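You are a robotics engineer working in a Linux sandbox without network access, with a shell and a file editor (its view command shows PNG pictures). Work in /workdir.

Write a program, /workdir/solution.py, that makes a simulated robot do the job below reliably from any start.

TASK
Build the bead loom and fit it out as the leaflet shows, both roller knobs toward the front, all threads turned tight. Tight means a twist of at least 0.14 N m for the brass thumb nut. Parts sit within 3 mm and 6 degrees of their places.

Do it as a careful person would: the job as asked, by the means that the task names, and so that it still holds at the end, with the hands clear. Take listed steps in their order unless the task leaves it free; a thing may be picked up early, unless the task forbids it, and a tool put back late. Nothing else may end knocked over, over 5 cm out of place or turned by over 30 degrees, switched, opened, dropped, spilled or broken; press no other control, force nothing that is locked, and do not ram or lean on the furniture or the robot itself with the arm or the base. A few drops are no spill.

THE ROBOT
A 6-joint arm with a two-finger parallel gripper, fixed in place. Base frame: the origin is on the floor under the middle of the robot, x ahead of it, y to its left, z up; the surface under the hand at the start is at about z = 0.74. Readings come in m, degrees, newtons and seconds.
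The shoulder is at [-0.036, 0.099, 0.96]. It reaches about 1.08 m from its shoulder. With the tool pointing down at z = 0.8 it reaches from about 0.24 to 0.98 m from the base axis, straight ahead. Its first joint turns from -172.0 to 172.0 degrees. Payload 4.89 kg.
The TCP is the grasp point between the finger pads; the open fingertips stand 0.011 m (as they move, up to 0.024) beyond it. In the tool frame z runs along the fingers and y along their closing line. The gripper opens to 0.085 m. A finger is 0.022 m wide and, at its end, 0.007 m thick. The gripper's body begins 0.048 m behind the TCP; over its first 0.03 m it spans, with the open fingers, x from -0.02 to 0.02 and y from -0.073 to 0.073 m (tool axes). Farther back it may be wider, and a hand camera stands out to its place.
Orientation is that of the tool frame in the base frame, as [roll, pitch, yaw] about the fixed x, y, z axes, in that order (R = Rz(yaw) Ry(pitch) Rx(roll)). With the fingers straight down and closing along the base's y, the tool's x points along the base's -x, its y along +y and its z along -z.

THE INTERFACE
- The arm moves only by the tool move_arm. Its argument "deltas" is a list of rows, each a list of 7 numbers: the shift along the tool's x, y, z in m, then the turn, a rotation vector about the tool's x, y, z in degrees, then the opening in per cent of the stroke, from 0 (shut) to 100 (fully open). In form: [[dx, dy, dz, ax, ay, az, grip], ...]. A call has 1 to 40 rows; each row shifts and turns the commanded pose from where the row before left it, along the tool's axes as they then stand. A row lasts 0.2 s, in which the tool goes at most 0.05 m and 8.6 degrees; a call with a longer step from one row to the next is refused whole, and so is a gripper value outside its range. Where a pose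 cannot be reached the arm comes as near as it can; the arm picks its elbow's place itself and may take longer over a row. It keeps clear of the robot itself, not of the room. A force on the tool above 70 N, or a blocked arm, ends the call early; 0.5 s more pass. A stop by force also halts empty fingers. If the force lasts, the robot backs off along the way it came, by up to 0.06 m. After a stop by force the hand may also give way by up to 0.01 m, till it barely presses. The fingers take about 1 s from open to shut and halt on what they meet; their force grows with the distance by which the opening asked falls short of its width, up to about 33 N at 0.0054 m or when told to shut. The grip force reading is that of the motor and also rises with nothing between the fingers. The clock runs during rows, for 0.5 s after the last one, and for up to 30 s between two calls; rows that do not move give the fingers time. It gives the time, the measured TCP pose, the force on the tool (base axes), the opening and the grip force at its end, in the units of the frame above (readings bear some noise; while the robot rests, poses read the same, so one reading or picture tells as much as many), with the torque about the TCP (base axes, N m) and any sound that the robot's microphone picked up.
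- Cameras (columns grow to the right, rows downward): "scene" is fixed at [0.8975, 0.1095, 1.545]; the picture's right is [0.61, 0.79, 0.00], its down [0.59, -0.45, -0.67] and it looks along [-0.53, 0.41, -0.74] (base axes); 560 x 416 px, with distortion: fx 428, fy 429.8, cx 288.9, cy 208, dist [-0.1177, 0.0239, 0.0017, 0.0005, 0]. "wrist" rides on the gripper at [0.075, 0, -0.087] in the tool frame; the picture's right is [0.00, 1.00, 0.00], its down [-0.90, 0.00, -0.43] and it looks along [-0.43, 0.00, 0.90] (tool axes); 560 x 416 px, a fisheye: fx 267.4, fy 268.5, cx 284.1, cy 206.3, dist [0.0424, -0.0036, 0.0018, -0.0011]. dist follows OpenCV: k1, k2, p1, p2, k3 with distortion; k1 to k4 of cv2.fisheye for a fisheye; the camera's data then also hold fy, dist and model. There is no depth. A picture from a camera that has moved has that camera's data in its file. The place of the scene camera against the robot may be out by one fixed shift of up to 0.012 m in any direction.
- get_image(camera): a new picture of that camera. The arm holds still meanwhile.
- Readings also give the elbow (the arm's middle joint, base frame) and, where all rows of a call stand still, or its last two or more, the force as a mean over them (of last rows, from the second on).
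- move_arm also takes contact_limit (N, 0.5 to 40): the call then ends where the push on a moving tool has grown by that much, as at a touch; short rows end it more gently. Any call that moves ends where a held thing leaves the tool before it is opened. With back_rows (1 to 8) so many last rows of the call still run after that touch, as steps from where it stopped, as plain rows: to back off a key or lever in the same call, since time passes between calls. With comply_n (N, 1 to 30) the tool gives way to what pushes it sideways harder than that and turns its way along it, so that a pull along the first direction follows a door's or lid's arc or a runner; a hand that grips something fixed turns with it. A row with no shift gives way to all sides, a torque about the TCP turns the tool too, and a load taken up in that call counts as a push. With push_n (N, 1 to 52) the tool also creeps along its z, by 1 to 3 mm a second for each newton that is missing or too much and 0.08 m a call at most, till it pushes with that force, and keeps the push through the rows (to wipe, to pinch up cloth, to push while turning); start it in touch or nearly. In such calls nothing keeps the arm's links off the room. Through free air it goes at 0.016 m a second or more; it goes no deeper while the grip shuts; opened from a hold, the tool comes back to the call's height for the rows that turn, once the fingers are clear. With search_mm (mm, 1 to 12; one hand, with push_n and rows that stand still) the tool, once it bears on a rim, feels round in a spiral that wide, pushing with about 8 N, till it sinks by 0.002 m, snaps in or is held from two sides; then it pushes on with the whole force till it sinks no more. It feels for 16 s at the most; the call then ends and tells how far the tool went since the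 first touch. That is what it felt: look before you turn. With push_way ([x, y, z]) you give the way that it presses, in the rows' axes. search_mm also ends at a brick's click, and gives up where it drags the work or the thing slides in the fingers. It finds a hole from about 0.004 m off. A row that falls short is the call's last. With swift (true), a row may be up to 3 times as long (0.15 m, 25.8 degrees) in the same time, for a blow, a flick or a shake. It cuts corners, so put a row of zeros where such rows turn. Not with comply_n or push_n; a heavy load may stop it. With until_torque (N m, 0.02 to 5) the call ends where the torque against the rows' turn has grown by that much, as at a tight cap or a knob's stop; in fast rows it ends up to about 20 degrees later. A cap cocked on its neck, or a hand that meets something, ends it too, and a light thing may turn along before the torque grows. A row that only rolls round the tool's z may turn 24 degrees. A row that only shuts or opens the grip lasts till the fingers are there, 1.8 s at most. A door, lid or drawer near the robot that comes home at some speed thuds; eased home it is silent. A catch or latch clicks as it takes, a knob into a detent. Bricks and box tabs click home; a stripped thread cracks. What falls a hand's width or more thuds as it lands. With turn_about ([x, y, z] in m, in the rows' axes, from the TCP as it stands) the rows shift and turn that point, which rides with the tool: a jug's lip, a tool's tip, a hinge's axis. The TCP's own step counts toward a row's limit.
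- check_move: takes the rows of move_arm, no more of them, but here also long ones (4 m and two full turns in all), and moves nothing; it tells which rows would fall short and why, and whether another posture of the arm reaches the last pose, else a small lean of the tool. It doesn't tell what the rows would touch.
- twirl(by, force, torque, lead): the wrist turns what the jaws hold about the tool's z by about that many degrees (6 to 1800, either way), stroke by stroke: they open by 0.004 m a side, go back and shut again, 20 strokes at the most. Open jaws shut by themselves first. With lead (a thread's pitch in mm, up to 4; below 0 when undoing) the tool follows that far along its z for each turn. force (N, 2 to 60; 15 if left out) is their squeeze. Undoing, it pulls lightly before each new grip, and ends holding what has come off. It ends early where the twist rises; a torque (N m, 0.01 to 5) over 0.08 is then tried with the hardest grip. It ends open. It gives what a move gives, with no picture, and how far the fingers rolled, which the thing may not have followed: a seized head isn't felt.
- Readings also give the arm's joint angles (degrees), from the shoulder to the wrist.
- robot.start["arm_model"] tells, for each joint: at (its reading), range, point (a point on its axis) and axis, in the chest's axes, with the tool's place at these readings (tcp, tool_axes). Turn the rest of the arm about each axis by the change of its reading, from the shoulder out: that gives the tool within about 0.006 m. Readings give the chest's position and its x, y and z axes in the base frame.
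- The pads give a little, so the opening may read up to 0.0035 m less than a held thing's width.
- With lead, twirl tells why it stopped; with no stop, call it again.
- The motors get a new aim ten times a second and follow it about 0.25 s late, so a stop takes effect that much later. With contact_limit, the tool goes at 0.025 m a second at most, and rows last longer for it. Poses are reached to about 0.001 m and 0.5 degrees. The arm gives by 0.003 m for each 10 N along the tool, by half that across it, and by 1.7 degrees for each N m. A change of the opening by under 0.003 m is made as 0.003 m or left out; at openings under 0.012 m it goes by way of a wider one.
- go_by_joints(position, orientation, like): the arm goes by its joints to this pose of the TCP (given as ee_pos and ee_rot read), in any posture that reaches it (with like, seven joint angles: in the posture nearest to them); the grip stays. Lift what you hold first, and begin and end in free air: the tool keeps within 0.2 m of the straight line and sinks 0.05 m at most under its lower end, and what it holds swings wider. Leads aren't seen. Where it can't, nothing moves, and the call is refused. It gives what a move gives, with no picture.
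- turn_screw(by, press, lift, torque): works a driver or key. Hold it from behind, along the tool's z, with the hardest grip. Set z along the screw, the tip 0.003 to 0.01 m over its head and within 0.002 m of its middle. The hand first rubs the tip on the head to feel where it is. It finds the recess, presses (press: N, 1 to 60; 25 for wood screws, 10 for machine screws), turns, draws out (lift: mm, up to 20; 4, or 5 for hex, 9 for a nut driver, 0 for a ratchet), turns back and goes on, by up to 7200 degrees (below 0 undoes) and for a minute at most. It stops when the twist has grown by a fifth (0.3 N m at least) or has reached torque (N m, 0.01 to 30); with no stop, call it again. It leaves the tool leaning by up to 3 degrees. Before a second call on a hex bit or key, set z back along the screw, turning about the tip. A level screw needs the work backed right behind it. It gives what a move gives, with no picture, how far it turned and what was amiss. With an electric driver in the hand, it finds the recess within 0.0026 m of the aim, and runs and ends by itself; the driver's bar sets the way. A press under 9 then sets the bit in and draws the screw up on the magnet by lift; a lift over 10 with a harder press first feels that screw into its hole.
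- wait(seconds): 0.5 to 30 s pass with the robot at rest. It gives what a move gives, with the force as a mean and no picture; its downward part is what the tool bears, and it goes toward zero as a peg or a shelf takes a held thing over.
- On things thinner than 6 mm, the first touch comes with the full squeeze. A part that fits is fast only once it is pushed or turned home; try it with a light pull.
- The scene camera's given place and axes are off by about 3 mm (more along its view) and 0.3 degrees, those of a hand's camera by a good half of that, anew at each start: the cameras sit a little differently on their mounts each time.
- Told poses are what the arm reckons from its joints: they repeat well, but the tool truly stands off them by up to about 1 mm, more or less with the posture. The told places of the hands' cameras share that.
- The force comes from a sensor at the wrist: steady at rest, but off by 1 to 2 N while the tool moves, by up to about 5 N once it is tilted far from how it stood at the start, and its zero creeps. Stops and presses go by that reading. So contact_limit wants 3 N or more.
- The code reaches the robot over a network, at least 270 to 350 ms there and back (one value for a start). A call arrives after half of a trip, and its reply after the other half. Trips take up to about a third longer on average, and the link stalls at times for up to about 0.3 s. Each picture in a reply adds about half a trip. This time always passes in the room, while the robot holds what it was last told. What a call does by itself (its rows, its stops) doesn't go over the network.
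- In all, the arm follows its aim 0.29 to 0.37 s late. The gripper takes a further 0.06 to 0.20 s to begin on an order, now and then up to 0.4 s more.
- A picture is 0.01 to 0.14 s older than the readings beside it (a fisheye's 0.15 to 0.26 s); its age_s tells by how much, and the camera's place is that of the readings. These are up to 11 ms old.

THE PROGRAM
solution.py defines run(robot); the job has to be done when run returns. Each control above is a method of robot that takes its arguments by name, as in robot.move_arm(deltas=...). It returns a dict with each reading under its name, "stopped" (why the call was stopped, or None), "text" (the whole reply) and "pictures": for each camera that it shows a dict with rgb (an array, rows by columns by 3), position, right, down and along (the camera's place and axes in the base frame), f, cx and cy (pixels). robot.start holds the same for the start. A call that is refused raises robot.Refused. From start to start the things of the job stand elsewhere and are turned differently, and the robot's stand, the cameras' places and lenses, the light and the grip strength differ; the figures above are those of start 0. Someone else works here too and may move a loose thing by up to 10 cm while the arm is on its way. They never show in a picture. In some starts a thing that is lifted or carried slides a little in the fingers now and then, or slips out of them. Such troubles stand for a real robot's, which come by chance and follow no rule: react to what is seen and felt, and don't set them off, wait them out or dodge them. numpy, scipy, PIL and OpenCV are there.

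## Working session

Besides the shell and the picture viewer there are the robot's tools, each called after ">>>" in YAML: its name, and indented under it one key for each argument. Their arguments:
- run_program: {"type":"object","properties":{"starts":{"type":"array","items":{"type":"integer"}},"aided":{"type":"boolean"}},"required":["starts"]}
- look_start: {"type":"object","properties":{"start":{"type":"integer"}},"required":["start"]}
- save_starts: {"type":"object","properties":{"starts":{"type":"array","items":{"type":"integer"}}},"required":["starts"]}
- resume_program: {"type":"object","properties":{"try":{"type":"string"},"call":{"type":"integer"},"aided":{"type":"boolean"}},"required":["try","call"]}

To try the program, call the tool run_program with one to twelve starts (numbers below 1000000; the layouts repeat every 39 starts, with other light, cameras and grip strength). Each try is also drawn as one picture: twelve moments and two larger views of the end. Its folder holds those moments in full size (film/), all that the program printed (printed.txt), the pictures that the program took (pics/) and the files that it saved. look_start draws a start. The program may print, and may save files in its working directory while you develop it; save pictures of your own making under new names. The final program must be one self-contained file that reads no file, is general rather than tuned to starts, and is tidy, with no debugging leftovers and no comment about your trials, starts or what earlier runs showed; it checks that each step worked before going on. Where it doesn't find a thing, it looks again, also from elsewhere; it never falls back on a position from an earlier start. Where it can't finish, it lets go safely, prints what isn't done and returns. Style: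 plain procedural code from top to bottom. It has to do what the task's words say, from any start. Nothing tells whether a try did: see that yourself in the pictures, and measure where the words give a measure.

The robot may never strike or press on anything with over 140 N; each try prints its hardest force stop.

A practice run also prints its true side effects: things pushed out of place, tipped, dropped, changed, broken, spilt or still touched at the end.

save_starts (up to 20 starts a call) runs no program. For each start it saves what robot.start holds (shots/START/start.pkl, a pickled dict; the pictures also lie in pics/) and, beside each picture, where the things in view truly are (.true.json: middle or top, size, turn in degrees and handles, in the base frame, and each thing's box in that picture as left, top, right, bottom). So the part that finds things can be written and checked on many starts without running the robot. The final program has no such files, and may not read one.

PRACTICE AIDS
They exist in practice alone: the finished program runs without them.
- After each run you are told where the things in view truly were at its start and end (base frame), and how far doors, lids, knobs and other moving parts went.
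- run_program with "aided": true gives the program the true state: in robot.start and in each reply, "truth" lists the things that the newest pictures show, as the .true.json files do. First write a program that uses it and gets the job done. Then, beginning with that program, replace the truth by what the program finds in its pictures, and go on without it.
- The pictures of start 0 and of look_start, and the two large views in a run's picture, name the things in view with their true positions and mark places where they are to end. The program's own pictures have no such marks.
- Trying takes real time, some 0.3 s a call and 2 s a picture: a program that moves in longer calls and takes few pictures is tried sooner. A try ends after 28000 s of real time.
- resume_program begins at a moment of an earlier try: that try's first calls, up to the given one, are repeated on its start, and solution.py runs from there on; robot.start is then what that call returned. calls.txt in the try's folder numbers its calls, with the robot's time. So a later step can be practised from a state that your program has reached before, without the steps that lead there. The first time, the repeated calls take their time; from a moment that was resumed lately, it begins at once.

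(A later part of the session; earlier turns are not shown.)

```bash
cd /workdir; cat src/cam.py
```

```text
# ---------------------------------------------------------------- pictures

MOUNT = pose((0.075, 0, -0.088), Rotation.from_euler("xyz", (-25.5, 0, 90), degrees=True).as_matrix())
CANVAS, CANVAS_FOCUS = 640, 250
SURE = 0.3
WIDE, NARROW = (11, 9, 8, 7, 6, 5, 4, 3, 2, 2, 1.5), (4, 3, 3, 2, 2, 1.5)
LOOSE = np.array([0.02, 0.02, 0.01, 0.3, 0.3, 0.5])
LEVEL = np.array([0.02, 0.02, 0.0005, 0.002, 0.002, 0.5])

world = Record(things=[], mount_error=np.eye(4), tall=np.zeros((0, 3)), deadline=np.inf)


def project(view, points):
    """Pixel places, in the fisheye picture, of points given in the base frame."""
    q = (points - view.pose[:3, 3]) @ view.pose[:3, :3]
    r = np.hypot(q[..., 0], q[..., 1]) + 1e-12
    t = np.arctan2(r, q[..., 2])
    s, k = np.minimum(t * t, 3), view.dist
    scale = t * (1 + s * (k[0] + s * (k[1] + s * (k[2] + s * k[3])))) / r
    return q[..., :2] * scale[..., None] * view.focus + view.centre


def sample(image, pixels):
    """Bilinear values of an image at an array of pixel places; zero outside it."""
    count = pixels.size // 2
    grid = np.zeros((count // 256 + 1, 256, 2), np.float32)
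    grid.reshape(-1, 2)[:count] = pixels.reshape(-1, 2)
    values = cv2.remap(image, grid, None, cv2.INTER_LINEAR).reshape(-1, *image.shape[2:])
    return values[:count].reshape(pixels.shape[:-1] + image.shape[2:])


def in_sight(view, points):
    return sample(view.free, project(view, points)) > 254


def as_view(picture, gap):
    """A white-balanced picture with its camera, and a mask of what the hand leaves free."""
    axes = np.transpose([picture["right"], picture["down"], picture["along"]])
    told = pose(picture["position"], Rotation.from_matrix(axes).as_matrix())
    view = Record(told=told, pose=told @ world.mount_error, tool=told @ inverse(MOUNT), maps=None,
                  dist=picture["dist"], focus=np.array([picture["f"], picture["fy"]]),
                  centre=np.array([picture["cx"], picture["cy"]]))
    image = cv2.GaussianBlur(picture["rgb"].astype(np.float32), (0, 0), 0.7) + 4
    view.grey = np.log(picture["rgb"].mean(2).astype(np.float32) + 10)
    view.free = np.zeros(image.shape[:2], np.uint8)
    cv2.circle(view.free, view.centre.astype(int), int(1.08 * view.focus[0]), 255, -1)
    view.free[:3] = view.free[-3:] = view.free[:, :3] = view.free[:, -3:] = 0
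    grid = np.array(list(itertools.product((0, 0.5, 1), repeat=3)))
    for low, high in hand_blocks(gap):
        hull = cv2.convexHull(project(view, carry(view.tool, low + grid * (high - low))).astype(np.int32))
        cv2.fillConvexPoly(view.free, hull, 0)
    view.free = cv2.erode(view.free, np.ones((7, 7)))
    some = np.log(image[::4, ::4][view.free[::4, ::4] > 0])
    grey = some[np.ptp(some, axis=1) <= max(0.2, np.percentile(np.ptp(some, axis=1), 15))]
    white = np.median(grey[grey[:, 1] >= np.median(grey[:, 1])], 0)
    view.image = image * np.exp(np.log(180) - white).astype(np.float32)
    return view


def likeness(rgb, colour):
    """How well pixels match a colour of the palette (or one colour each), from 0 to 1."""
    logs = np.log(rgb + 1e-3)
    a, b = logs[..., 0] - logs[..., 1], logs[..., 2] - logs[..., 1]
    hue, width, low, high, bright = PALETTE[colour].T
    off = (np.degrees(np.arctan2(b, a)) - hue + 180) % 360 - 180
    level = np.hypot(a, b)
    inside = np.minimum((level - low) / (0.5 * np.abs(low)), (high - level) / (0.4 * high))
    inside = np.minimum(inside, (bright - rgb[..., 1]) / 40)
    return np.exp(-0.5 * (off / width) ** 2) * np.clip(inside + 0.5, 0, 1)


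# ---------------------------------------------------------------- fitting a model to pictures

def unscreened(view, points, T, others):
    """Which points, of a thing at pose T, neither the hand nor the other things hide."""
    seen, eye = in_sight(view, points), view.pose[:3, 3]
    way, size = unit(eye - T[:3, 3]), np.linalg.norm(points - T[:3, 3], axis=1).max(initial=0)
    for other in others:
        shape, d = SHAPES[other.name], other.pose[:3, 3] - T[:3, 3]
        if other.name != "tray" and np.linalg.norm(d - max(d @ way, 0) * way) < size + shape.radius:
            back = inverse(other.pose)
            seen[seen] = ~screened(shape, carry(back, points[seen] + MM * way), carry(back, eye))
    return seen


def visible_edges(name, T, view, others):
    """The visible edge points and directions of a thing, in its own axes."""
    points, tangents = outline(SHAPES[name], carry(inverse(T), view.pose[:3, 3]))
    seen = unscreened(view, carry(T, points), T, others)
    return points[seen], tangents[seen]


def edge_offsets(view, points, tangents, reach):
    """Seek the picture's edges across the model's: offsets (px), contrasts, and px per metre."""
    pixels = project(view, points[:, None] + 1e-5 * np.vstack([0 * X, X, Y, Z]))
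    slopes = (pixels[:, 1:] - pixels[:, :1]) / 1e-5
    along = np.einsum("nk,nkj->nj", tangents, slopes)
    long_enough = np.linalg.norm(along, axis=1) > 0.3 * np.linalg.norm(slopes, axis=2).max(1)
    along = unit(along)
    across = along[:, ::-1] * [-1, 1]
    steps = np.arange(-reach - 1.5, reach + 1.6, 0.5)
    line = pixels[:, :1] + steps[:, None] * across[:, None]
    profile = sum(sample(view.image, line + k * along[:, None]) for k in (-1.5, 0, 1.5)) / 3
    change = profile[:, 4:] - profile[:, :-4]
    tint = change - change.mean(-1, keepdims=True)
    contrast = np.sqrt(np.mean(change ** 2 + 4 * tint ** 2, -1)) / (profile.mean((1, 2))[:, None] + 15)
    before, here, after, steps = contrast[:, :-2], contrast[:, 1:-1], contrast[:, 2:], steps[3:-3]
    merit = ((here >= before) & (here > after)) * np.minimum(here, 0.3) * np.exp(-1.4 * (steps / reach) ** 2)
    best = np.arange(len(points)), merit.argmax(1)
    bend = np.minimum(before[best] - 2 * here[best] + after[best], -1e-6)
    offsets = steps[best[1]] + np.clip(0.25 * (before[best] - after[best]) / bend, -0.25, 0.25)
    return offsets, here[best] * (merit[best] > 0) * long_enough, np.einsum("nkj,nj->nk", slopes, across)


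def firmness(name, contrast):
    """How surely a contrast marks an edge of this thing; bare metal stands out little."""
    faint = 0.02 if name == "comb" else 0.035
    return np.clip(contrast / faint - 1, 0, 2) / 2


def edge_equations(name, T, view, edges, reach):
    """Weighted linear equations that tie a small move of the thing to the edges seen."""
    points = carry(T, edges[0])
    offsets, contrast, slopes = edge_offsets(view, points, edges[1] @ T[:3, :3].T, reach)
    weights = np.sqrt(firmness(name, contrast) / (1 + (offsets / (0.35 * reach)) ** 2))
    return points, slopes * weights[:, None], offsets * weights


def fit(name, guess, views, others=(), give=LOOSE, reaches=WIDE, frame=None):
    """The pose near the guess that suits the pictures; `give` is the guess's doubt along and about a frame's axes."""
    frame = pose(guess[:3, 3]) if frame is None else frame
    into = np.kron(np.eye(2), frame[:3, :3].T)
    into[:3, 3:] = frame[:3, :3].T @ np.cross(frame[:3, 3] - guess[:3, 3], np.eye(3))
    prior = into.T @ np.diag(give ** -2.0) @ into
    T = guess
    for count, reach in enumerate(reaches):
        if count % 3 == 0:
            edges = [visible_edges(name, T, view, others) for view in views]
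        H, g = prior.copy(), prior @ difference(T, guess)
        for view, seen in zip(views, edges):
            if len(seen[0]):
                points, slopes, offsets = edge_equations(name, T, view, seen, reach)
                A = np.hstack([slopes, np.cross(points - T[:3, 3], slopes)])
                H, g = H + A.T @ A, g + A.T @ offsets
        T = nudged(T, np.linalg.solve(H, g))
    return T


def remount(error, views):
    world.mount_error = error
    for view in views:
        view.pose, view.maps = view.told @ error, None


def calibrate(things, views):
    """Fit the camera's place on the hand, together with the poses of level things that the views show."""
    prior = np.r_[[0.003] * 3, [0.004] * 3, np.tile(LEVEL * [1, 1, 0.1, 1, 1, 1], len(things))] ** -2.0
    for reach in (7, 6, 5, 4, 3, 3, 2, 2, 1.5, 1.5):
        H, g = np.diag(prior), np.zeros(len(prior))
        g[:6] = prior[:6] * difference(world.mount_error, np.eye(4))
        for (k, thing), view in itertools.product(enumerate(things, 1), views):
            edges = visible_edges(thing.name, thing.pose, view, ())
            if len(edges[0]):
                points, slopes, offsets = edge_equations(thing.name, thing.pose, view, edges, reach)
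                A, eye, axes = np.zeros((len(points), len(prior))), view.pose[:3, 3], view.told[:3, :3]
                A[:, :6] = -np.hstack([slopes @ axes, np.cross(points - eye, slopes) @ axes])
                A[:, 6 * k:6 * k + 6] = np.hstack([slopes, np.cross(points - thing.pose[:3, 3], slopes)])
                H, g = H + A.T @ A, g + A.T @ offsets
        steps = np.linalg.solve(H, g).reshape(-1, 6)
        remount(nudged(world.mount_error, steps[0]), views)
        for thing, step in zip(things, steps[1:]):
            thing.pose = nudged(thing.pose, step)


def support(name, T, views, others=()):
    """How well edges and colours bear out a thing at this pose, from 0 to 1."""
    edges, colours = [], []
    for view in views:
        points, tangents = visible_edges(name, T, view, others)
        if len(points):
            offsets, contrast, _ = edge_offsets(view, carry(T, points), tangents @ T[:3, :3].T, 2)
            edges += list(firmness(name, contrast) * np.exp(-0.5 * (offsets / 0.8) ** 2))
        points, wanted = facing(SHAPES[name], carry(inverse(T), view.pose[:3, 3]))
        seen = unscreened(view, carry(T, points), T, others)
        colours += list(likeness(sample(view.image, project(view, carry(T, points[seen]))), wanted[seen]))
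    return sum(edges) / (len(edges) + 12) * np.sqrt(sum(colours) / (len(colours) + 3))


def teeth(T, views):
    """How clearly a comb's teeth show along the edge that this pose takes for its top, from 0 to 1."""
    y, best = np.linspace(-0.022, 0.022, 89), 0
    waves = np.exp(2j * np.pi * y / TOOTH_PITCH * np.array([[1], [0.7], [0.8], [1.2]])) * np.hanning(len(y))
    for view in views:
        eye = carry(inverse(T), view.pose[:3, 3])
        for x, z in [(0.003 * np.sign(eye[0]), 0.0097)] + [(0, 0.011)] * int(eye[2] > 0.02):
            line = carry(T, np.c_[0 * y + x, y, 0 * y + z])
            if in_sight(view, line).all():
                grey = sample(view.grey, project(view, line))
                power = np.abs(waves @ (grey - grey.mean()) / len(y)) ** 2
                best = max(best, power[0] / (power[0] + 4 * power[1:].mean() + 0.002 ** 2))
    return best


def best_twin(name, T, views, others=()):
    """Of the poses with the same outline, the one whose details the pictures show."""
    if name == "comb":
        return max((T, T @ turn(Y, 180)), key=lambda P: teeth(P, views) + 0.01 * P[2, 2])
    twins = [T @ twin for twin in SHAPES[name].twins]
    if len(twins) == 1:
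        return T
    return max(twins, key=lambda P: support(name, P, views, others) + 0.005 * P[2, 2])


def best_views(views, place, count):
    """Near views of a place, from as different sides as there are."""
    spots = place + 0.02 * np.array([0 * X, X, -X, Y, -Y])
    left, chosen = [v for v in views if in_sight(v, spots).sum() >= 4], []

    def merit(view):
        way = view.pose[:3, 3] - place
        apart = min([angle(way, v.pose[:3, 3] - place) for v in chosen] + [35])
        return (apart + 5) / (way @ way)

    while left and len(chosen) < count:
        chosen.append(left.pop(int(np.argmax([merit(view) for view in left]))))
    return chosen


# ---------------------------------------------------------------- searching pictures for a model

def stripes(grey, period):
    """How strongly each pixel belongs to stripes of this period, from 0 to 1."""
    y, x = np.mgrid[-12:13, -12:13] / period
    strength = 0
    for a in np.arange(8) * np.pi / 8:
        along, across = x * np.cos(a) + y * np.sin(a), y * np.cos(a) - x * np.sin(a)
        window = np.exp(-0.5 * ((along / 1.5) ** 2 + (across / 0.6) ** 2))
        waves = [window / window.sum() * np.exp(2j * np.pi * rate * along) for rate in (1, 0.65)]
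        fine, coarse = (np.hypot(cv2.filter2D(grey, -1, w.real), cv2.filter2D(grey, -1, w.imag)) for w in waves)
        strength = np.maximum(strength, fine - coarse)
    return strength ** 2 / (strength ** 2 + max(0.005, 6 * np.percentile(strength, 90)) ** 2)


def overhead_pixels(view):
    """For each pixel of a camera in the same place that looks straight down, the view's pixel."""
    u = (np.arange(CANVAS) - CANVAS / 2) / CANVAS_FOCUS
    return project(view, view.pose[:3, 3] + np.stack(np.broadcast_arrays(u, u[:, None], -1), -1))


def overhead_maps(view):
    """The view as seen straight down: a map per colour, then maps of edges in 8 directions."""
    if view.maps is None:
        pixels = overhead_pixels(view)
        image, free = sample(view.image, pixels), sample(view.free, pixels) > 254
        small = cv2.GaussianBlur(view.image, (0, 0), 0.6)
        maps = [sample(likeness(small, colour), pixels) for colour in range(ANY)]
        rim = CANVAS // 5
        grey = cv2.remap(view.grey, pixels[rim:-rim, rim:-rim].astype(np.float32), None, cv2.INTER_CUBIC)
        maps[TOOTHED] *= np.pad(stripes(grey, TOOTH_PITCH * CANVAS_FOCUS / (view.pose[2, 3] - TABLE - 0.02)), rim)
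        image = cv2.GaussianBlur(image, (0, 0), 0.8)
        level = cv2.blur(image.mean(2), (7, 7)) + 15
        image = image + 1.2 * (image - image.mean(2, keepdims=True))
        gx, gy = (cv2.Sobel(image, cv2.CV_32F, k, 1 - k) / 4 for k in (1, 0))
        xx, xy, yy = (cv2.blur((a * b).mean(2), (3, 3)) / level ** 2 for a, b in ((gx, gx), (gx, gy), (gy, gy)))
        for a in np.arange(8) * np.pi / 8:
            across = xx * np.sin(a) ** 2 - xy * np.sin(2 * a) + yy * np.cos(a) ** 2
            edge = np.maximum(across - 3 * (xx + yy - across), 0)
            edge = cv2.dilate(edge / (edge + 0.06 ** 2), np.ones((3, 3)))
            maps.append(cv2.GaussianBlur(edge, (0, 0), 1.2))
        view.maps = np.array([np.where(free, 255 * m, 70).astype(np.uint8) for m in maps])
        view.maps[TOOTHED] *= free
    return view.maps


def template(shape, eye, count):
    """Edge points, their directions, face points and their colours, as seen from a direction."""
    key = tuple(np.round(6 * unit(eye)))
    if key not in shape.templates:
        eye = unit(key) * (0.2 + shape.radius)
        (points, tangents), (faces, colours) = outline(shape, eye), facing(shape, eye)
        if not len(faces):
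            faces, colours = shape.faces[:1], shape.colours[:1]
        a, b = (np.linspace(0, len(p) - 1, n).astype(int) for p, n in ((points, count), (faces, count // 2)))
        shape.templates[key] = points[a], tangents[a], faces[b], colours[b]
    return shape.templates[key]


def stances(name, up, period, levels):
    """Poses over the origin in which a thing rests, with this axis up, on surfaces at these heights."""
    shape, T = SHAPES[name], swing(up, Z)
    foot = carry(T, shape.points)[:, 2].min()
    turns = max(1, round(np.radians(period) * min(shape.radius, 0.1) / 0.008))
    return np.array([shift(z=level - foot) @ turn(Z, period * k / turns) @ T
                     for level in (levels if np.abs(up).max() > 0.99 else levels[:1]) for k in range(turns)])


def rate_stances(name, view, poses, places):
    """Edge and colour marks of each pose shifted to each place, in one view."""
    shape, eye = SHAPES[name], view.pose[:3, 3]
    count = 120 if shape.radius > 0.1 else 48
    rows = [template(shape, carry(inverse(T), eye - [*places.mean(0), 0]), count) for T in poses]
    points, tangents, faces, colours = (np.array(column) for column in zip(*rows))
    turned = poses[:, :3, :3].transpose(0, 2, 1)
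    points = np.hstack([points, faces]) @ turned + poses[:, None, :3, 3] - eye
    tangents, middle = tangents @ turned, points[:, :count] + [*places.mean(0), 0]
    flat = tangents[..., :2] - middle[..., :2] * tangents[..., 2:] / middle[..., 2:]
    ways = np.round(np.arctan2(flat[..., 1], flat[..., 0]) * 8 / np.pi).astype(int) % 8
    scale = (-CANVAS_FOCUS / points[..., 2:]).astype(np.float32)
    index = np.hstack([ANY + ways, colours])[..., None].astype(np.int32)
    for k in (1, 0):
        pixel = (points[..., k, None].astype(np.float32) + places[:, k].astype(np.float32)) * scale
        index = index * CANVAS + np.clip(pixel + (CANVAS / 2 + 0.5), 0, CANVAS - 1).astype(np.int32)
    values = overhead_maps(view).ravel()[index]
    return np.array([values[:, :count].mean(1), values[:, count:].mean(1)]) / 255


def guesses(name, rest, views, places, count, others):
    """The most promising rough poses of a thing resting in one way at these places, no two alike."""
    size, found, kept = SHAPES[name].radius, [], []
    tiles = np.floor(places / max(0.07, size)) @ [1, 1000]
    for tile in np.unique(tiles):
        here = places[tiles == tile]
        middle = np.array([*here.mean(0), TABLE + 0.02])
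        chosen = best_views(views, middle, 4)
        if chosen:
            poses = stances(name, *rest, levels_near(name, middle))
            edges, colours = np.mean([rate_stances(name, view, poses, here) for view in chosen], 0)
            marks = edges * np.sqrt(colours)
            found += [(marks[i, j], shift(*here[j]) @ poses[i])
                      for i in np.argsort(-marks.max(1))[:10] for j in np.argsort(-marks[i])[:6]]
    for _, T in sorted(found, key=lambda f: -f[0])[:60 * count]:
        near = [P for P in kept if distance(P, T) < 0.8 * size]
        if len(kept) < count and len(near) < 3 and not any(alike(name, P, T, 0.3 * size) for P in near):
            kept += [T] if name == "tray" or overlap(name, T, others) < 0.45 else []
    return kept


def alike(name, A, B, tolerance):
    """Whether a thing fills about the same space at two poses."""
    shape = SHAPES[name]
    if distance(A, B) > tolerance + 0.3 * shape.radius:
        return False
    return np.percentile(clearance(shape, carry(inverse(A) @ B, shape.edges[::3])), 90) < 0.4 * tolerance


def levels_near(name, place):
    """Heights of the surfaces near a place that a thing may lie on."""
    levels = [TABLE]
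    for thing in world.things:
        shape = SHAPES[thing.name]
        if thing.name in ("tray", "comb block", "bed") and name not in ("tray", "bed"):
            if depth_outside(shape.solids[0], carry(inverse(thing.pose), place)) < 0.06:
                top = thing.pose[2, 3] + shape.solids[0].at[2] + shape.solids[0].half[2]
                if min(abs(top - level) for level in levels) > 0.003:
                    levels.append(top)
    return levels


def coloured_places(name, views, places):
    """Those of the places that show the thing's main colour."""
    shape = SHAPES[name]
    colour = {"tray": FELT, "comb": TOOTHED}.get(name, shape.solids[0].colour)
    total, count = np.zeros(len(places)), np.zeros(len(places))
    for view in views:
        spots = np.c_[places, np.full(len(places), TABLE + 0.018)]
        way = spots - view.pose[:3, 3]
        pixels = way[:, :2] * -CANVAS_FOCUS / way[:, 2:] + CANVAS / 2
        maps = overhead_maps(view)
        width = int((0.05 if name in ("bridge", "tin") else 0.02) * CANVAS_FOCUS / -way[0, 2])
        patch = cv2.blur(maps[colour], (width, width))
        weight = in_sight(view, spots) * (np.abs(pixels - CANVAS / 2).max(1) < CANVAS / 2 - 20)
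        total, count = total + weight * sample(patch, pixels) / 255, count + weight
    least = {PINE: 0.45, FELT: 0.2, TOOTHED: 0.005, PINK: 0.02}.get(colour, 0.1)
    return places[total > least * np.maximum(count, 0.5)]


def overlap(name, T, others):
    """The share of a thing's core that would lie inside other things or the table."""
    shape = SHAPES[name]
    points = carry(T, shape.core)
    inside = points[:, 2] < TABLE - 0.001
    for other in others:
        if distance(T, other.pose) < shape.radius + SHAPES[other.name].radius:
            inside |= clearance(SHAPES[other.name], carry(inverse(other.pose), points)) < 0
    return inside.mean()


def tidied(name, T):
    """The same look with the thing's z up if it has two like ends, and a round thing's x up."""
    if name in TWO_ENDED and T[2, 2] < 0:
        T = T @ turn(X, 180)
    return T @ turn(Z, bearing(T[2, :2])) if SHAPES[name].solids[0].round else T


def examine(name, guess, views, others, reaches=WIDE):
    """Fit a rough pose freely and as lying level; give the better, as a thing with its score."""
    shape = SHAPES[name]
    views = best_views(views, guess[:3, 3], 5)
    if name in ("bed", "tray"):
        T = fit(name, guess, views, others, LEVEL * [1, 1, 0.2, 0.2, 0.2, 1], reaches)
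        T = best_twin(name, T, views, others)
        return Record(name=name, pose=T, score=support(name, T, views, others))
    T = fit(name, guess, views, others, LOOSE, reaches)
    T = fit(name, best_twin(name, T, views, others), views, others, reaches=(3, 2, 1.5))
    score = support(name, T, views, others)
    k = np.abs(T[2, :3]).argmax()
    up = T[:3, k] * np.sign(T[2, k])
    if shape.solids[0].round and k < 2:
        up = unit(Z - T[2, 2] * T[:3, 2])
    if angle(up, Z) < 12:
        level = pose(T[:3, 3], swing(up, Z)[:3, :3] @ T[:3, :3])
        level = fit(name, level, views, others, LEVEL * [1, 1, 6, 1, 1, 1], (3, 2, 1.5))
        drop = min(carry(level, shape.points)[:, 2].min() - np.array(levels_near(name, T[:3, 3])), key=abs)
        if abs(drop) < 0.0025:
            level = fit(name, raised(level, -drop), views, others, LEVEL * [1, 1, 0.2, 1, 1, 1], (2, 1.5))
        level_score = support(name, level, views, others)
        if level_score > 0.96 * score:
            T, score = level, level_score
    foot = carry(T, shape.points)[:, 2].min()
    afloat = max(0, foot - max(levels_near(name, T[:3, 3])) - 0.004)
    score *= max(0, 1 - 4 * overlap(name, T, others)) * max(0.5, 1 - 20 * afloat)
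    score *= teeth(T, views) if name == "comb" else 1
    return Record(name=name, pose=tidied(name, T), score=score, studied=False, doubted=False)


def polish(thing, views, others):
    """The best fit of a thing when it is begun anew from poses near its own."""
    jitter = np.random.default_rng(0).normal(size=(6, 6)) * [0.0015, 0.0015, 0.002, 0.1, 0.1, 0.05]
    for step, reaches in zip(jitter, [WIDE, NARROW, NARROW] * 2):
        again = examine(thing.name, nudged(thing.pose, step), views, others, reaches)
        thing = again if again.score > thing.score else thing
    return thing


def distinct(things):
    """The things, the surest first, without those that share their space with a surer one."""
    kept = []
    for thing in sorted(things, key=lambda t: -t.score):
        if thing.score > 0.05 and overlap(thing.name, thing.pose, kept) < 0.03:
            kept.append(thing)
    return kept


def search(name, views, places, count, others, effort=1):
    """Up to `count` things of this name at these places, the surest first."""
    places = coloured_places(name, views, places)
    for other in others:
        solid = SHAPES[other.name].solids[0]
        if other.name in ("bed", "comb block") and solid.colour == SHAPES[name].solids[0].colour:
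            spots = carry(inverse(other.pose), np.c_[places, np.full(len(places), other.pose[2, 3])])
            places = places[np.any(np.abs(spots[:, :2]) > solid.half[:2] - 0.012, 1)]
    tried = [examine(name, T, views, others) for rest in SHAPES[name].rests
             for T in guesses(name, rest, views, places, effort * (2 + 3 * count), others)]
    tried = distinct(tried)[:count + 2]
    return distinct([t if name in BOARDS else polish(t, views, others) for t in tried])[:count]


def lattice(middle, radius, step):
    u = np.arange(-radius, radius + step / 2, step)
    places = np.stack(np.meshgrid(u, u), -1).reshape(-1, 2)
    return middle[:2] + places[np.hypot(*places.T) <= radius]
```

```bash
cd /workdir; cat src/kin.py src/mot.py src/look.py
```

```text
# ---------------------------------------------------------------- the arm's kinematics

# Against the first joint's angle: the least angle of the second at which the elbow clears the mast.
ELBOW_CLEAR = [0, 40, 75, 90, 110, 120], [-25, -16, -12, -7, 0, 12]

arm = Record(grip=100, held=None)


def learn_arm(start):
    """Take the joint axes of the arm, in the base frame, from the start's reading."""
    spec = start["arm_model"]
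    chest = pose(start["chest position"], np.transpose(start["chest axes"]))
    arm.used = [i for i, (low, high) in enumerate(spec["range"]) if high > low]
    arm.home = np.radians(spec["at"])[arm.used]
    arm.limits = np.radians(spec["range"])[arm.used]
    arm.pivots = carry(chest, np.array(spec["point"])[arm.used])
    arm.axes = unit(np.array(spec["axis"])[arm.used] @ chest[:3, :3].T)
    arm.tool = chest @ pose(spec["tcp"], Rotation.from_matrix(np.transpose(spec["tool_axes"])).as_matrix())


def forward(joints):
    """The tool's pose, and a point and the direction of each joint's axis."""
    turns = Rotation.from_rotvec(arm.axes * (joints - arm.home)[:, None]).as_matrix()
    T, pivots, axes = np.eye(4), [], []
    for R, pivot, axis in zip(turns, arm.pivots, arm.axes):
        pivots.append(carry(T, pivot))
        axes.append(T[:3, :3] @ axis)
        T = T @ pose(pivot - R @ pivot, R)
    return T @ arm.tool, np.array(pivots), np.array(axes)


def outward(T):
    """The level direction from the arm's first axis to a pose."""
    return unit((T[:3, 3] - arm.pivots[0]) * [1, 1, 0])


def joints_for(goal):
    """Joint angles for a tool pose in the start's posture, or None if it is out of easy reach."""
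    wrist = goal @ shift(z=-(arm.tool[:3, 3] - arm.pivots[4]) @ arm.tool[:3, 2])
    if not 0.25 < np.linalg.norm(wrist[:3, 3] - arm.pivots[0]) < 0.93:
        return None
    joints = arm.home.copy()
    joints[0] += np.radians(bearing(outward(wrist)) - bearing(outward(arm.tool)))
    twist = forward(joints)[0][:3, :3].T @ goal[:3, :3]
    joints[5] += np.arctan2(twist[1, 0] - twist[0, 1], twist[0, 0] + twist[1, 1])
    for _ in range(20):
        T, pivots, axes = forward(joints)
        error = difference(T, goal)
        if np.abs(error).max() < 5e-4:
            joints[5] = (joints[5] + np.pi) % (2 * np.pi) - np.pi
            spare = np.minimum(joints - arm.limits[:, 0], arm.limits[:, 1] - joints)
            easy = np.all(np.degrees(spare) > [5, 5, 12, 5, 5, 5]) and np.sin(joints[4]) > 0.4
            easy &= np.degrees(joints[1]) > np.interp(np.degrees(joints[0]), *ELBOW_CLEAR)
            easy &= np.linalg.norm((goal[:3, 3] - arm.pivots[0])[:2]) > 0.275
            return joints if easy else None
        J = np.hstack([np.cross(axes, T[:3, 3] - pivots), axes])
        step = np.linalg.solve(J @ J.T + 1e-5 * np.eye(6), J @ error)
        joints += step * min(1, 0.5 / np.abs(step).max())
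    return None


def upright(x, y, z, facing):
    """The tool pointing down, its camera looking toward the bearing `facing`."""
    return shift(x, y, z) @ turn(Z, facing) @ turn(Y, 180)


# ---------------------------------------------------------------- keeping clear

BOX = np.array(list(itertools.product((0, 1), repeat=3)))
LOW, CRUISE, HIGH = 0.825, 0.93, 1.14


def ground(points):
    """The height of the table, or of the board on it, under each point."""
    heights = np.full(points.shape[:-1], TABLE)
    for thing in world.things:
        if thing.name in BOARDS:
            board = SHAPES[thing.name].solids[0]
            over = np.all(np.abs(carry(inverse(thing.pose), points)[..., :2]) < board.half[:2] + MM, -1)
            heights = np.maximum(heights, over * (thing.pose[2, 3] + board.at[2] + board.half[2]))
    return heights


def obstacles(without=None):
    """Points on all that is known to stand on the table."""
    points = [world.tall]
    for thing in world.things:
        if thing is not without and thing is not arm.held:
            shape = SHAPES[thing.name]
            if thing.name != "tray":
                points.append(carry(thing.pose, shape.points))
    return np.vstack(points)


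def room(T, blocks, points, over_ground=True):
    """How far blocks, riding on the pose T, stay from the points and the ground (0.02 at most)."""
    corners = carry(T, (blocks[:, :1] + BOX * (blocks[:, 1:] - blocks[:, :1])).reshape(-1, 3))
    near = np.all((points > corners.min(0) - 0.02) & (points < corners.max(0) + 0.02), 1)
    local = carry(inverse(T), points[near])
    least = min(0.02, np.min(corners[:, 2] - ground(corners))) if over_ground else 0.02
    for low, high in blocks:
        least = min(least, np.maximum(low - local, local - high).max(1).min(initial=1))
    return least


def hand_room(T, gap, points):
    return min(room(T, hand_blocks(gap), points), room(T, WRIST_BLOCKS, points) - 0.005)


def posture(T):
    """Joint angles for a tool pose if the arm's links clear table, walls and leaflet there, else None."""
    joints = joints_for(T)
    if joints is None:
        return None
    pivots = forward(joints)[1]
    wrist = carry(T, -0.24 * Z)
    links = np.vstack([np.linspace(a, b, 6) for a, b in zip(pivots[2:5], [*pivots[3:5], wrist])])
    if links[:, 2].min() < TABLE + 0.14 or cdist(links, world.tall).min(initial=1) < 0.08:
        return None
    if T[2, 2] > -0.95 and cv2.pointPolygonTest(world.fence, tuple(wrist[:2]), True) < -0.13:
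        return None
    return joints


def within_reach(T):
    """The pose, shifted toward the middle of the arm's reach as far as is needed; or None."""
    way = outward(T) * np.sign(0.6 - np.linalg.norm(T[:2, 3]))
    for step in np.arange(0, 0.2, 0.02):
        if posture(pose(step * way) @ T) is not None:
            return pose(step * way) @ T
    return None


def between(A, B, pace, degrees):
    """Even steps from A to B, with B but without A."""
    step = difference(A, B)
    n = int(max(np.linalg.norm(step[:3]) / pace, np.degrees(np.linalg.norm(step[3:])) / degrees)) + 1
    return [nudged(A, step * k / n) for k in range(1, n + 1)]


def crossing(A, B, bow):
    """Poses from A to B that turn as the joints would, on a straight line or bowed like their arc."""
    first, last = joints_for(A), joints_for(B)
    if first is None or last is None:
        return [B]
    poses = []
    for t in np.linspace(0, 1, int(np.abs(last - first).max() / 0.3) + 2)[1:-1]:
        T, straight = forward(first + t * (last - first))[0], A[:3, 3] + t * (B[:3, 3] - A[:3, 3])
        poses.append(pose(straight + bow * (T[:3, 3] - straight) * [1, 1, 0], T[:3, :3]))
    return poses + [B]


def passable(path, points):
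    """Whether the arm can follow these poses, from where it is, without touching anything."""
    blocks = [hand_blocks(arm.gap), hand_blocks(arm.grip * STROKE / 100), WRIST_BLOCKS]
    if arm.held:
        load = carry(arm.hold, SHAPES[arm.held.name].points)
        blocks.append([(load.min(0), load.max(0))])
    blocks, joints = np.vstack(blocks), arm.joints
    for A, B in zip([arm.pose] + path, path):
        for T in between(A, B, 0.03, 20):
            before, joints = joints, posture(T)
            if joints is None or abs(joints[5] - before[5]) > 2:
                return False
            at_end = min(np.linalg.norm(T[:2, 3] - end[:2, 3]) for end in (arm.pose, path[-1])) < 0.003
            if room(T, blocks, points) < (0.001 if at_end else 0.012):
                return False
    return True


def route(goal):
    """Poses that lead to the goal through free air, with a load no higher than need be; or None."""
    points, heights = obstacles(), [CRUISE, 0.89, 1.0, 1.1]
    if arm.held:
        hang = max(T[2, 3] - carry(T @ arm.hold, SHAPES[arm.held.name].edges)[:, 2].min() for T in (arm.pose, goal))
        heights = [LOW + max(hang, 0.025), LOW + 0.035 + max(hang, 0.025)] + heights
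    elif min(arm.pose[2, 3], goal[2, 3]) > 0.84:
        heights = [0] + heights
    for height in heights:
        A, B = (within_reach(raised(T, max(0, height - T[2, 3]))) for T in (arm.pose, goal))
        if A is not None and B is not None:
            for bow in (0.5, 0, 1, -0.5):
                path = [A] + crossing(A, B, bow) + [goal]
                if passable(path, points):
                    return path
    return None


# ---------------------------------------------------------------- moving

def note(reply, aim=None):
    """Take over the readings of a reply; `aim` is the commanded pose, unless the robot has set it anew."""
    arm.pose = pose(reply["ee_pos"], Rotation.from_euler("xyz", reply["ee_rot"], degrees=True).as_matrix())
    arm.aim = arm.pose if aim is None or reply["stopped"] else aim
    arm.joints = np.radians(reply["joint angles"])[arm.used]
    arm.gap = reply["finger_gap"]
    arm.time = reply["time"]  # dev
    return reply


def row(A, B):
    """The row that takes the tool from A to B."""
    step = difference(np.eye(4), inverse(A) @ B)
    return [*step[:3].tolist(), *np.degrees(step[3:]).tolist(), float(arm.grip)]


def move(*path, pace=0.045, **options):
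    """Go through these poses on straight lines, at one pace (m a row) or one each; give the last reply."""
    poses = [arm.aim]
    for goal, length in zip(path, np.broadcast_to(pace, len(path))):
        poses += between(poses[-1], goal, length, 8)
    for first in range(0, len(poses) - 1, 40):
        part = poses[first:first + 41]
        reply = note(arm.robot.move_arm(deltas=[row(A, B) for A, B in zip(part, part[1:])], **options), part[-1])
        if reply["stopped"]:
            log("   stopped:", reply["stopped"], reply["contact_force"]) if "as much as was asked" not in reply["stopped"] else None  # dev
            break
    return reply


def travel(goal):
    """Go to a pose through free air."""
    path = route(goal)
    if path is None:
        raise Setback("there is no free way for the arm")
    reply = move(*path)
    error = difference(goal, arm.pose)
    if not reply["stopped"] and 1 < max(np.linalg.norm(error[:3]) / 0.0018, np.linalg.norm(error[3:]) / 0.015) < 10:
        log("   off aim", error * 1e3)  # dev
        arm.aim = arm.pose
        reply = move(goal)
    if reply["stopped"] or distance(arm.pose, goal) > 0.005:
        log("   short:", reply["text"][:200], goal[:3, 3], np.degrees(joints_for(goal)))  # dev
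        raise Setback(f"the arm did not arrive ({reply['stopped']})")


def stand(rows=1):
    """Rows that don't move the tool."""
    return note(arm.robot.move_arm(deltas=[row(arm.aim, arm.aim)] * rows), arm.aim)


def set_jaws(gap):
    """Open or shut the fingers where they are."""
    arm.grip = min(100, 100 * gap / STROKE)
    stand()


# ---------------------------------------------------------------- looking round

def snap():
    """A view from where the hand is; its pose is also the finest reading of the tool's."""
    view = as_view(arm.robot.get_image(camera="wrist")["pictures"]["wrist"], arm.gap)
    arm.pose = view.tool
    record(view)  # dev
    return view


def look_from(tools):
    """Views from those of these tool poses that the arm can get to, the nearest first."""
    views, arm.grip = [], 100
    left = [(T, joints_for(T)) for T in tools if T is not None]
    while left:
        efforts = [np.linalg.norm((joints - arm.joints) * [3, 3, 3, 1, 1, 1]) for _, joints in left]
        try:
            travel(left.pop(int(np.argmin(efforts)))[0])
            views.append(snap())
        except Setback as setback:
            print("A view was left out:", setback)
    return views


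def look_round(place, height, count):
    """Views from evenly spread sides, with the hand over a place."""
    first = bearing(outward(pose(place))) + 90 / count
    return look_from([within_reach(upright(*place[:2], height, first + 360 * k / count)) for k in range(count)])


def look_over(places, height, times):
    """Views from this height that show each of the places (x, y, z) so often, from different sides."""
    step = max(0.03, np.ptp(places[:, :2], axis=0).max() / 16)
    spots = lattice((places.min(0) + places.max(0)) / 2, np.ptp(places[:, :2], axis=0).max() / 2 + 0.24, step)
    spots = spots[cdist(spots, places[:, :2]).min(1) < 0.24]
    tools = np.array([upright(0, 0, height, facing) for facing in range(0, 360, 30)])
    tools = np.vstack([shift(*spot) @ tools for spot in spots])
    leaning = [nudged(T, np.r_[0, 0, 0, 0.4 * np.cross(outward(T), Z)]) for T in tools if 0.9 < np.hypot(*T[:2, 3]) < 1.1]
    tools = np.vstack([tools, np.reshape(leaning, (-1, 4, 4))])
    eyes = tools @ MOUNT
    rays = places - eyes[:, None, :3, 3]
    local = unit(rays @ eyes[:, :3, :3])
    worth = in_sight(world.sample_view, carry(world.sample_view.pose, local)) * local[..., 2] * unit(rays)[..., 2] ** 2
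    rays, wanted, chosen, points = unit(rays), np.full(len(places), 0.55 * times), [], obstacles()
    gains = np.minimum(worth, wanted).sum(1)
    while gains.max() > 0.02 * len(places) * min(1, 100 / len(places)):
        best = gains.argmax()
        if posture(tools[best]) is None or hand_room(tools[best], STROKE, points) < 0.015:
            gains[best] = worth[best] = 0
            continue
        chosen.append(tools[best])
        wanted = np.maximum(wanted - np.minimum(worth[best], 0.6), 0)
        apart = np.linalg.norm(rays - rays[best], axis=2) / 0.6
        worth = worth * np.where(worth[best] > 0, np.minimum(apart, 1), 1)
        gains = np.minimum(worth, wanted).sum(1)
    return look_from(chosen)


def raised_points(views):
    """Points well above the table, from features that two of the views share."""
    sift, features, points = cv2.SIFT_create(contrastThreshold=0.02), [], []
    for view in views:
        pixels = overhead_pixels(view)
        grey = np.clip(sample(view.image[..., 1], pixels), 0, 255).astype(np.uint8)
        keys, codes = sift.detectAndCompute(grey, cv2.erode(sample(view.free, pixels), np.ones((9, 9))))
        rays = unit(np.c_[(np.array([k.pt for k in keys]) - CANVAS / 2) / CANVAS_FOCUS, -np.ones(len(keys))])
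        features.append((view.pose[:3, 3], rays, codes))
    for (p, rays_p, codes_p), (q, rays_q, codes_q) in itertools.combinations(features, 2):
        for match, second in cv2.BFMatcher().knnMatch(codes_p, codes_q, k=2):
            a, b = rays_p[match.queryIdx], rays_q[match.trainIdx]
            if match.distance < 0.8 * second.distance and angle(a, b) > 4:
                s, t, miss = np.linalg.solve(np.c_[a, -b, unit(np.cross(a, b))], q - p)
                if abs(miss) < 0.003 and TABLE + 0.025 < (p + s * a)[2] < 1.1:
                    points.append(p + s * a)
    points = np.reshape(points, (-1, 3))
    return points[np.sum(cdist(points, points) < 0.03, 1) > 4]


def leaflet_sheet(points):
    """Points all over the standing A3 leaflet, with a margin, given some of its features; or None."""
    points = points[points[:, 2] > TABLE + 0.05]
    best = points[:0]
    for a, b, c in np.random.default_rng(0).choice(points, (500, 3)) if len(points) else []:
        normal = unit(np.cross(b - a, c - a))
        on = points[np.abs((points - a) @ normal) < 0.006]
        if 0.1 < abs(normal[2]) < 0.8 and len(on) > len(best):
            best = on
    if len(best) < 25 or np.ptp(best[:, 2]) < 0.08:
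        return None
    middle = best.mean(0)
    normal = np.linalg.svd(best - middle, full_matrices=False)[2][2]
    normal *= np.sign(normal[2])
    along = unit(np.cross(Z, normal))
    up = np.cross(normal, along)
    left, right = np.percentile((best - middle) @ along, [1, 99])
    foot = middle + up * (TABLE - middle[2]) / up[2] + 0.008 * normal
    return np.array([foot + u * along + v * up for v in np.arange(0, 0.32, 0.012)
                     for u in np.arange(min(left, right - 0.42) - 0.01, max(right, left + 0.42) + 0.02, 0.012)])


def find_bed():
    """Find the bed from high up, first where the hand is and then from elsewhere."""
    views = []
    for place in [arm.pose[:3, 3]] + [carry(turn(Z, b), 0.6 * X) for b in (40, -20, 90, -60)]:
        views += look_round(place, HIGH, 3)
        world.sample_view = views[0]
        for bed in search("bed", views, lattice(0 * X, 1.0, 0.008), 2, []):
            calibrate([bed], views)
            bed = examine("bed", bed.pose, views, [])
            log("bed", round(bed.score, 2), bed.pose[:3, 3])  # dev
            if bed.score > 0.45:
                return bed, views
            remount(np.eye(4), views)
    raise Setback("the bed was not found")


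def outline_table():
    """Mark what is surely table top, and what is surely free of walls."""
    corners = np.vstack([carry(t.pose, SHAPES[t.name].edges) for t in world.things if t.name in BOARDS])
    world.table = cv2.convexHull(corners[:, :2].astype(np.float32))
    world.fence = cv2.convexHull(np.vstack([corners, 0 * X])[:, :2].astype(np.float32))


def survey_table():
    """Find bed, trays and leaflet, and learn how the camera sits on the hand."""
    bed, views = find_bed()
    world.things, world.bed, place = [bed], bed, bed.pose[:3, 3]
    for away in (0.0, 0.12, -0.12):
        views += look_round(place + away * outward(bed.pose), HIGH, 6)
        bed.pose = search("bed", views[-6:], lattice(place, 0.12, 0.008), 1, [])[0].pose
        calibrate([bed], views[-6:])
        remount(world.mount_error, views)
        trays = [t for t in search("tray", views, lattice(place, 0.55, 0.008), 2, [bed]) if t.score > 0.25]
        raised = raised_points(views)
        sheet = leaflet_sheet(raised)
        log("trays", [round(t.score, 2) for t in trays], "raised", len(raised), sheet is None or len(sheet))  # dev
        if len(trays) == 2 and sheet is not None:
            break
    else:
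        raise Setback("the trays or the leaflet were not found")
    world.things += trays
    world.tall = sheet
    world.raised = raised  # dev
    outline_table()
    near = look_round(bed.pose[:3, 3], 0.91, 5)
    calibrate([bed], views[-6:] + near)
    bed.pose = examine("bed", bed.pose, near, []).pose
    log("mount", difference(np.eye(4), world.mount_error) * 1e3, bed.pose[:3, 3], bearing(bed.pose[:3, 0]))  # dev
    return near


def work_area(margin, step):
    """Places on the table within a margin of the bed and the trays, short of the leaflet."""
    places = lattice(world.bed.pose[:3, 3], 0.6 + margin, step)
    spots = np.c_[places, np.full(len(places), TABLE + 0.015)]
    boards = [depth_outside(SHAPES[t.name].solids[0], carry(inverse(t.pose), spots))
              for t in world.things if t.name in BOARDS]
    spots = spots[np.min(boards, 0) < margin]
    return spots[cKDTree(world.tall[:, :2]).query(spots[:, :2])[0] > 0.012]
```

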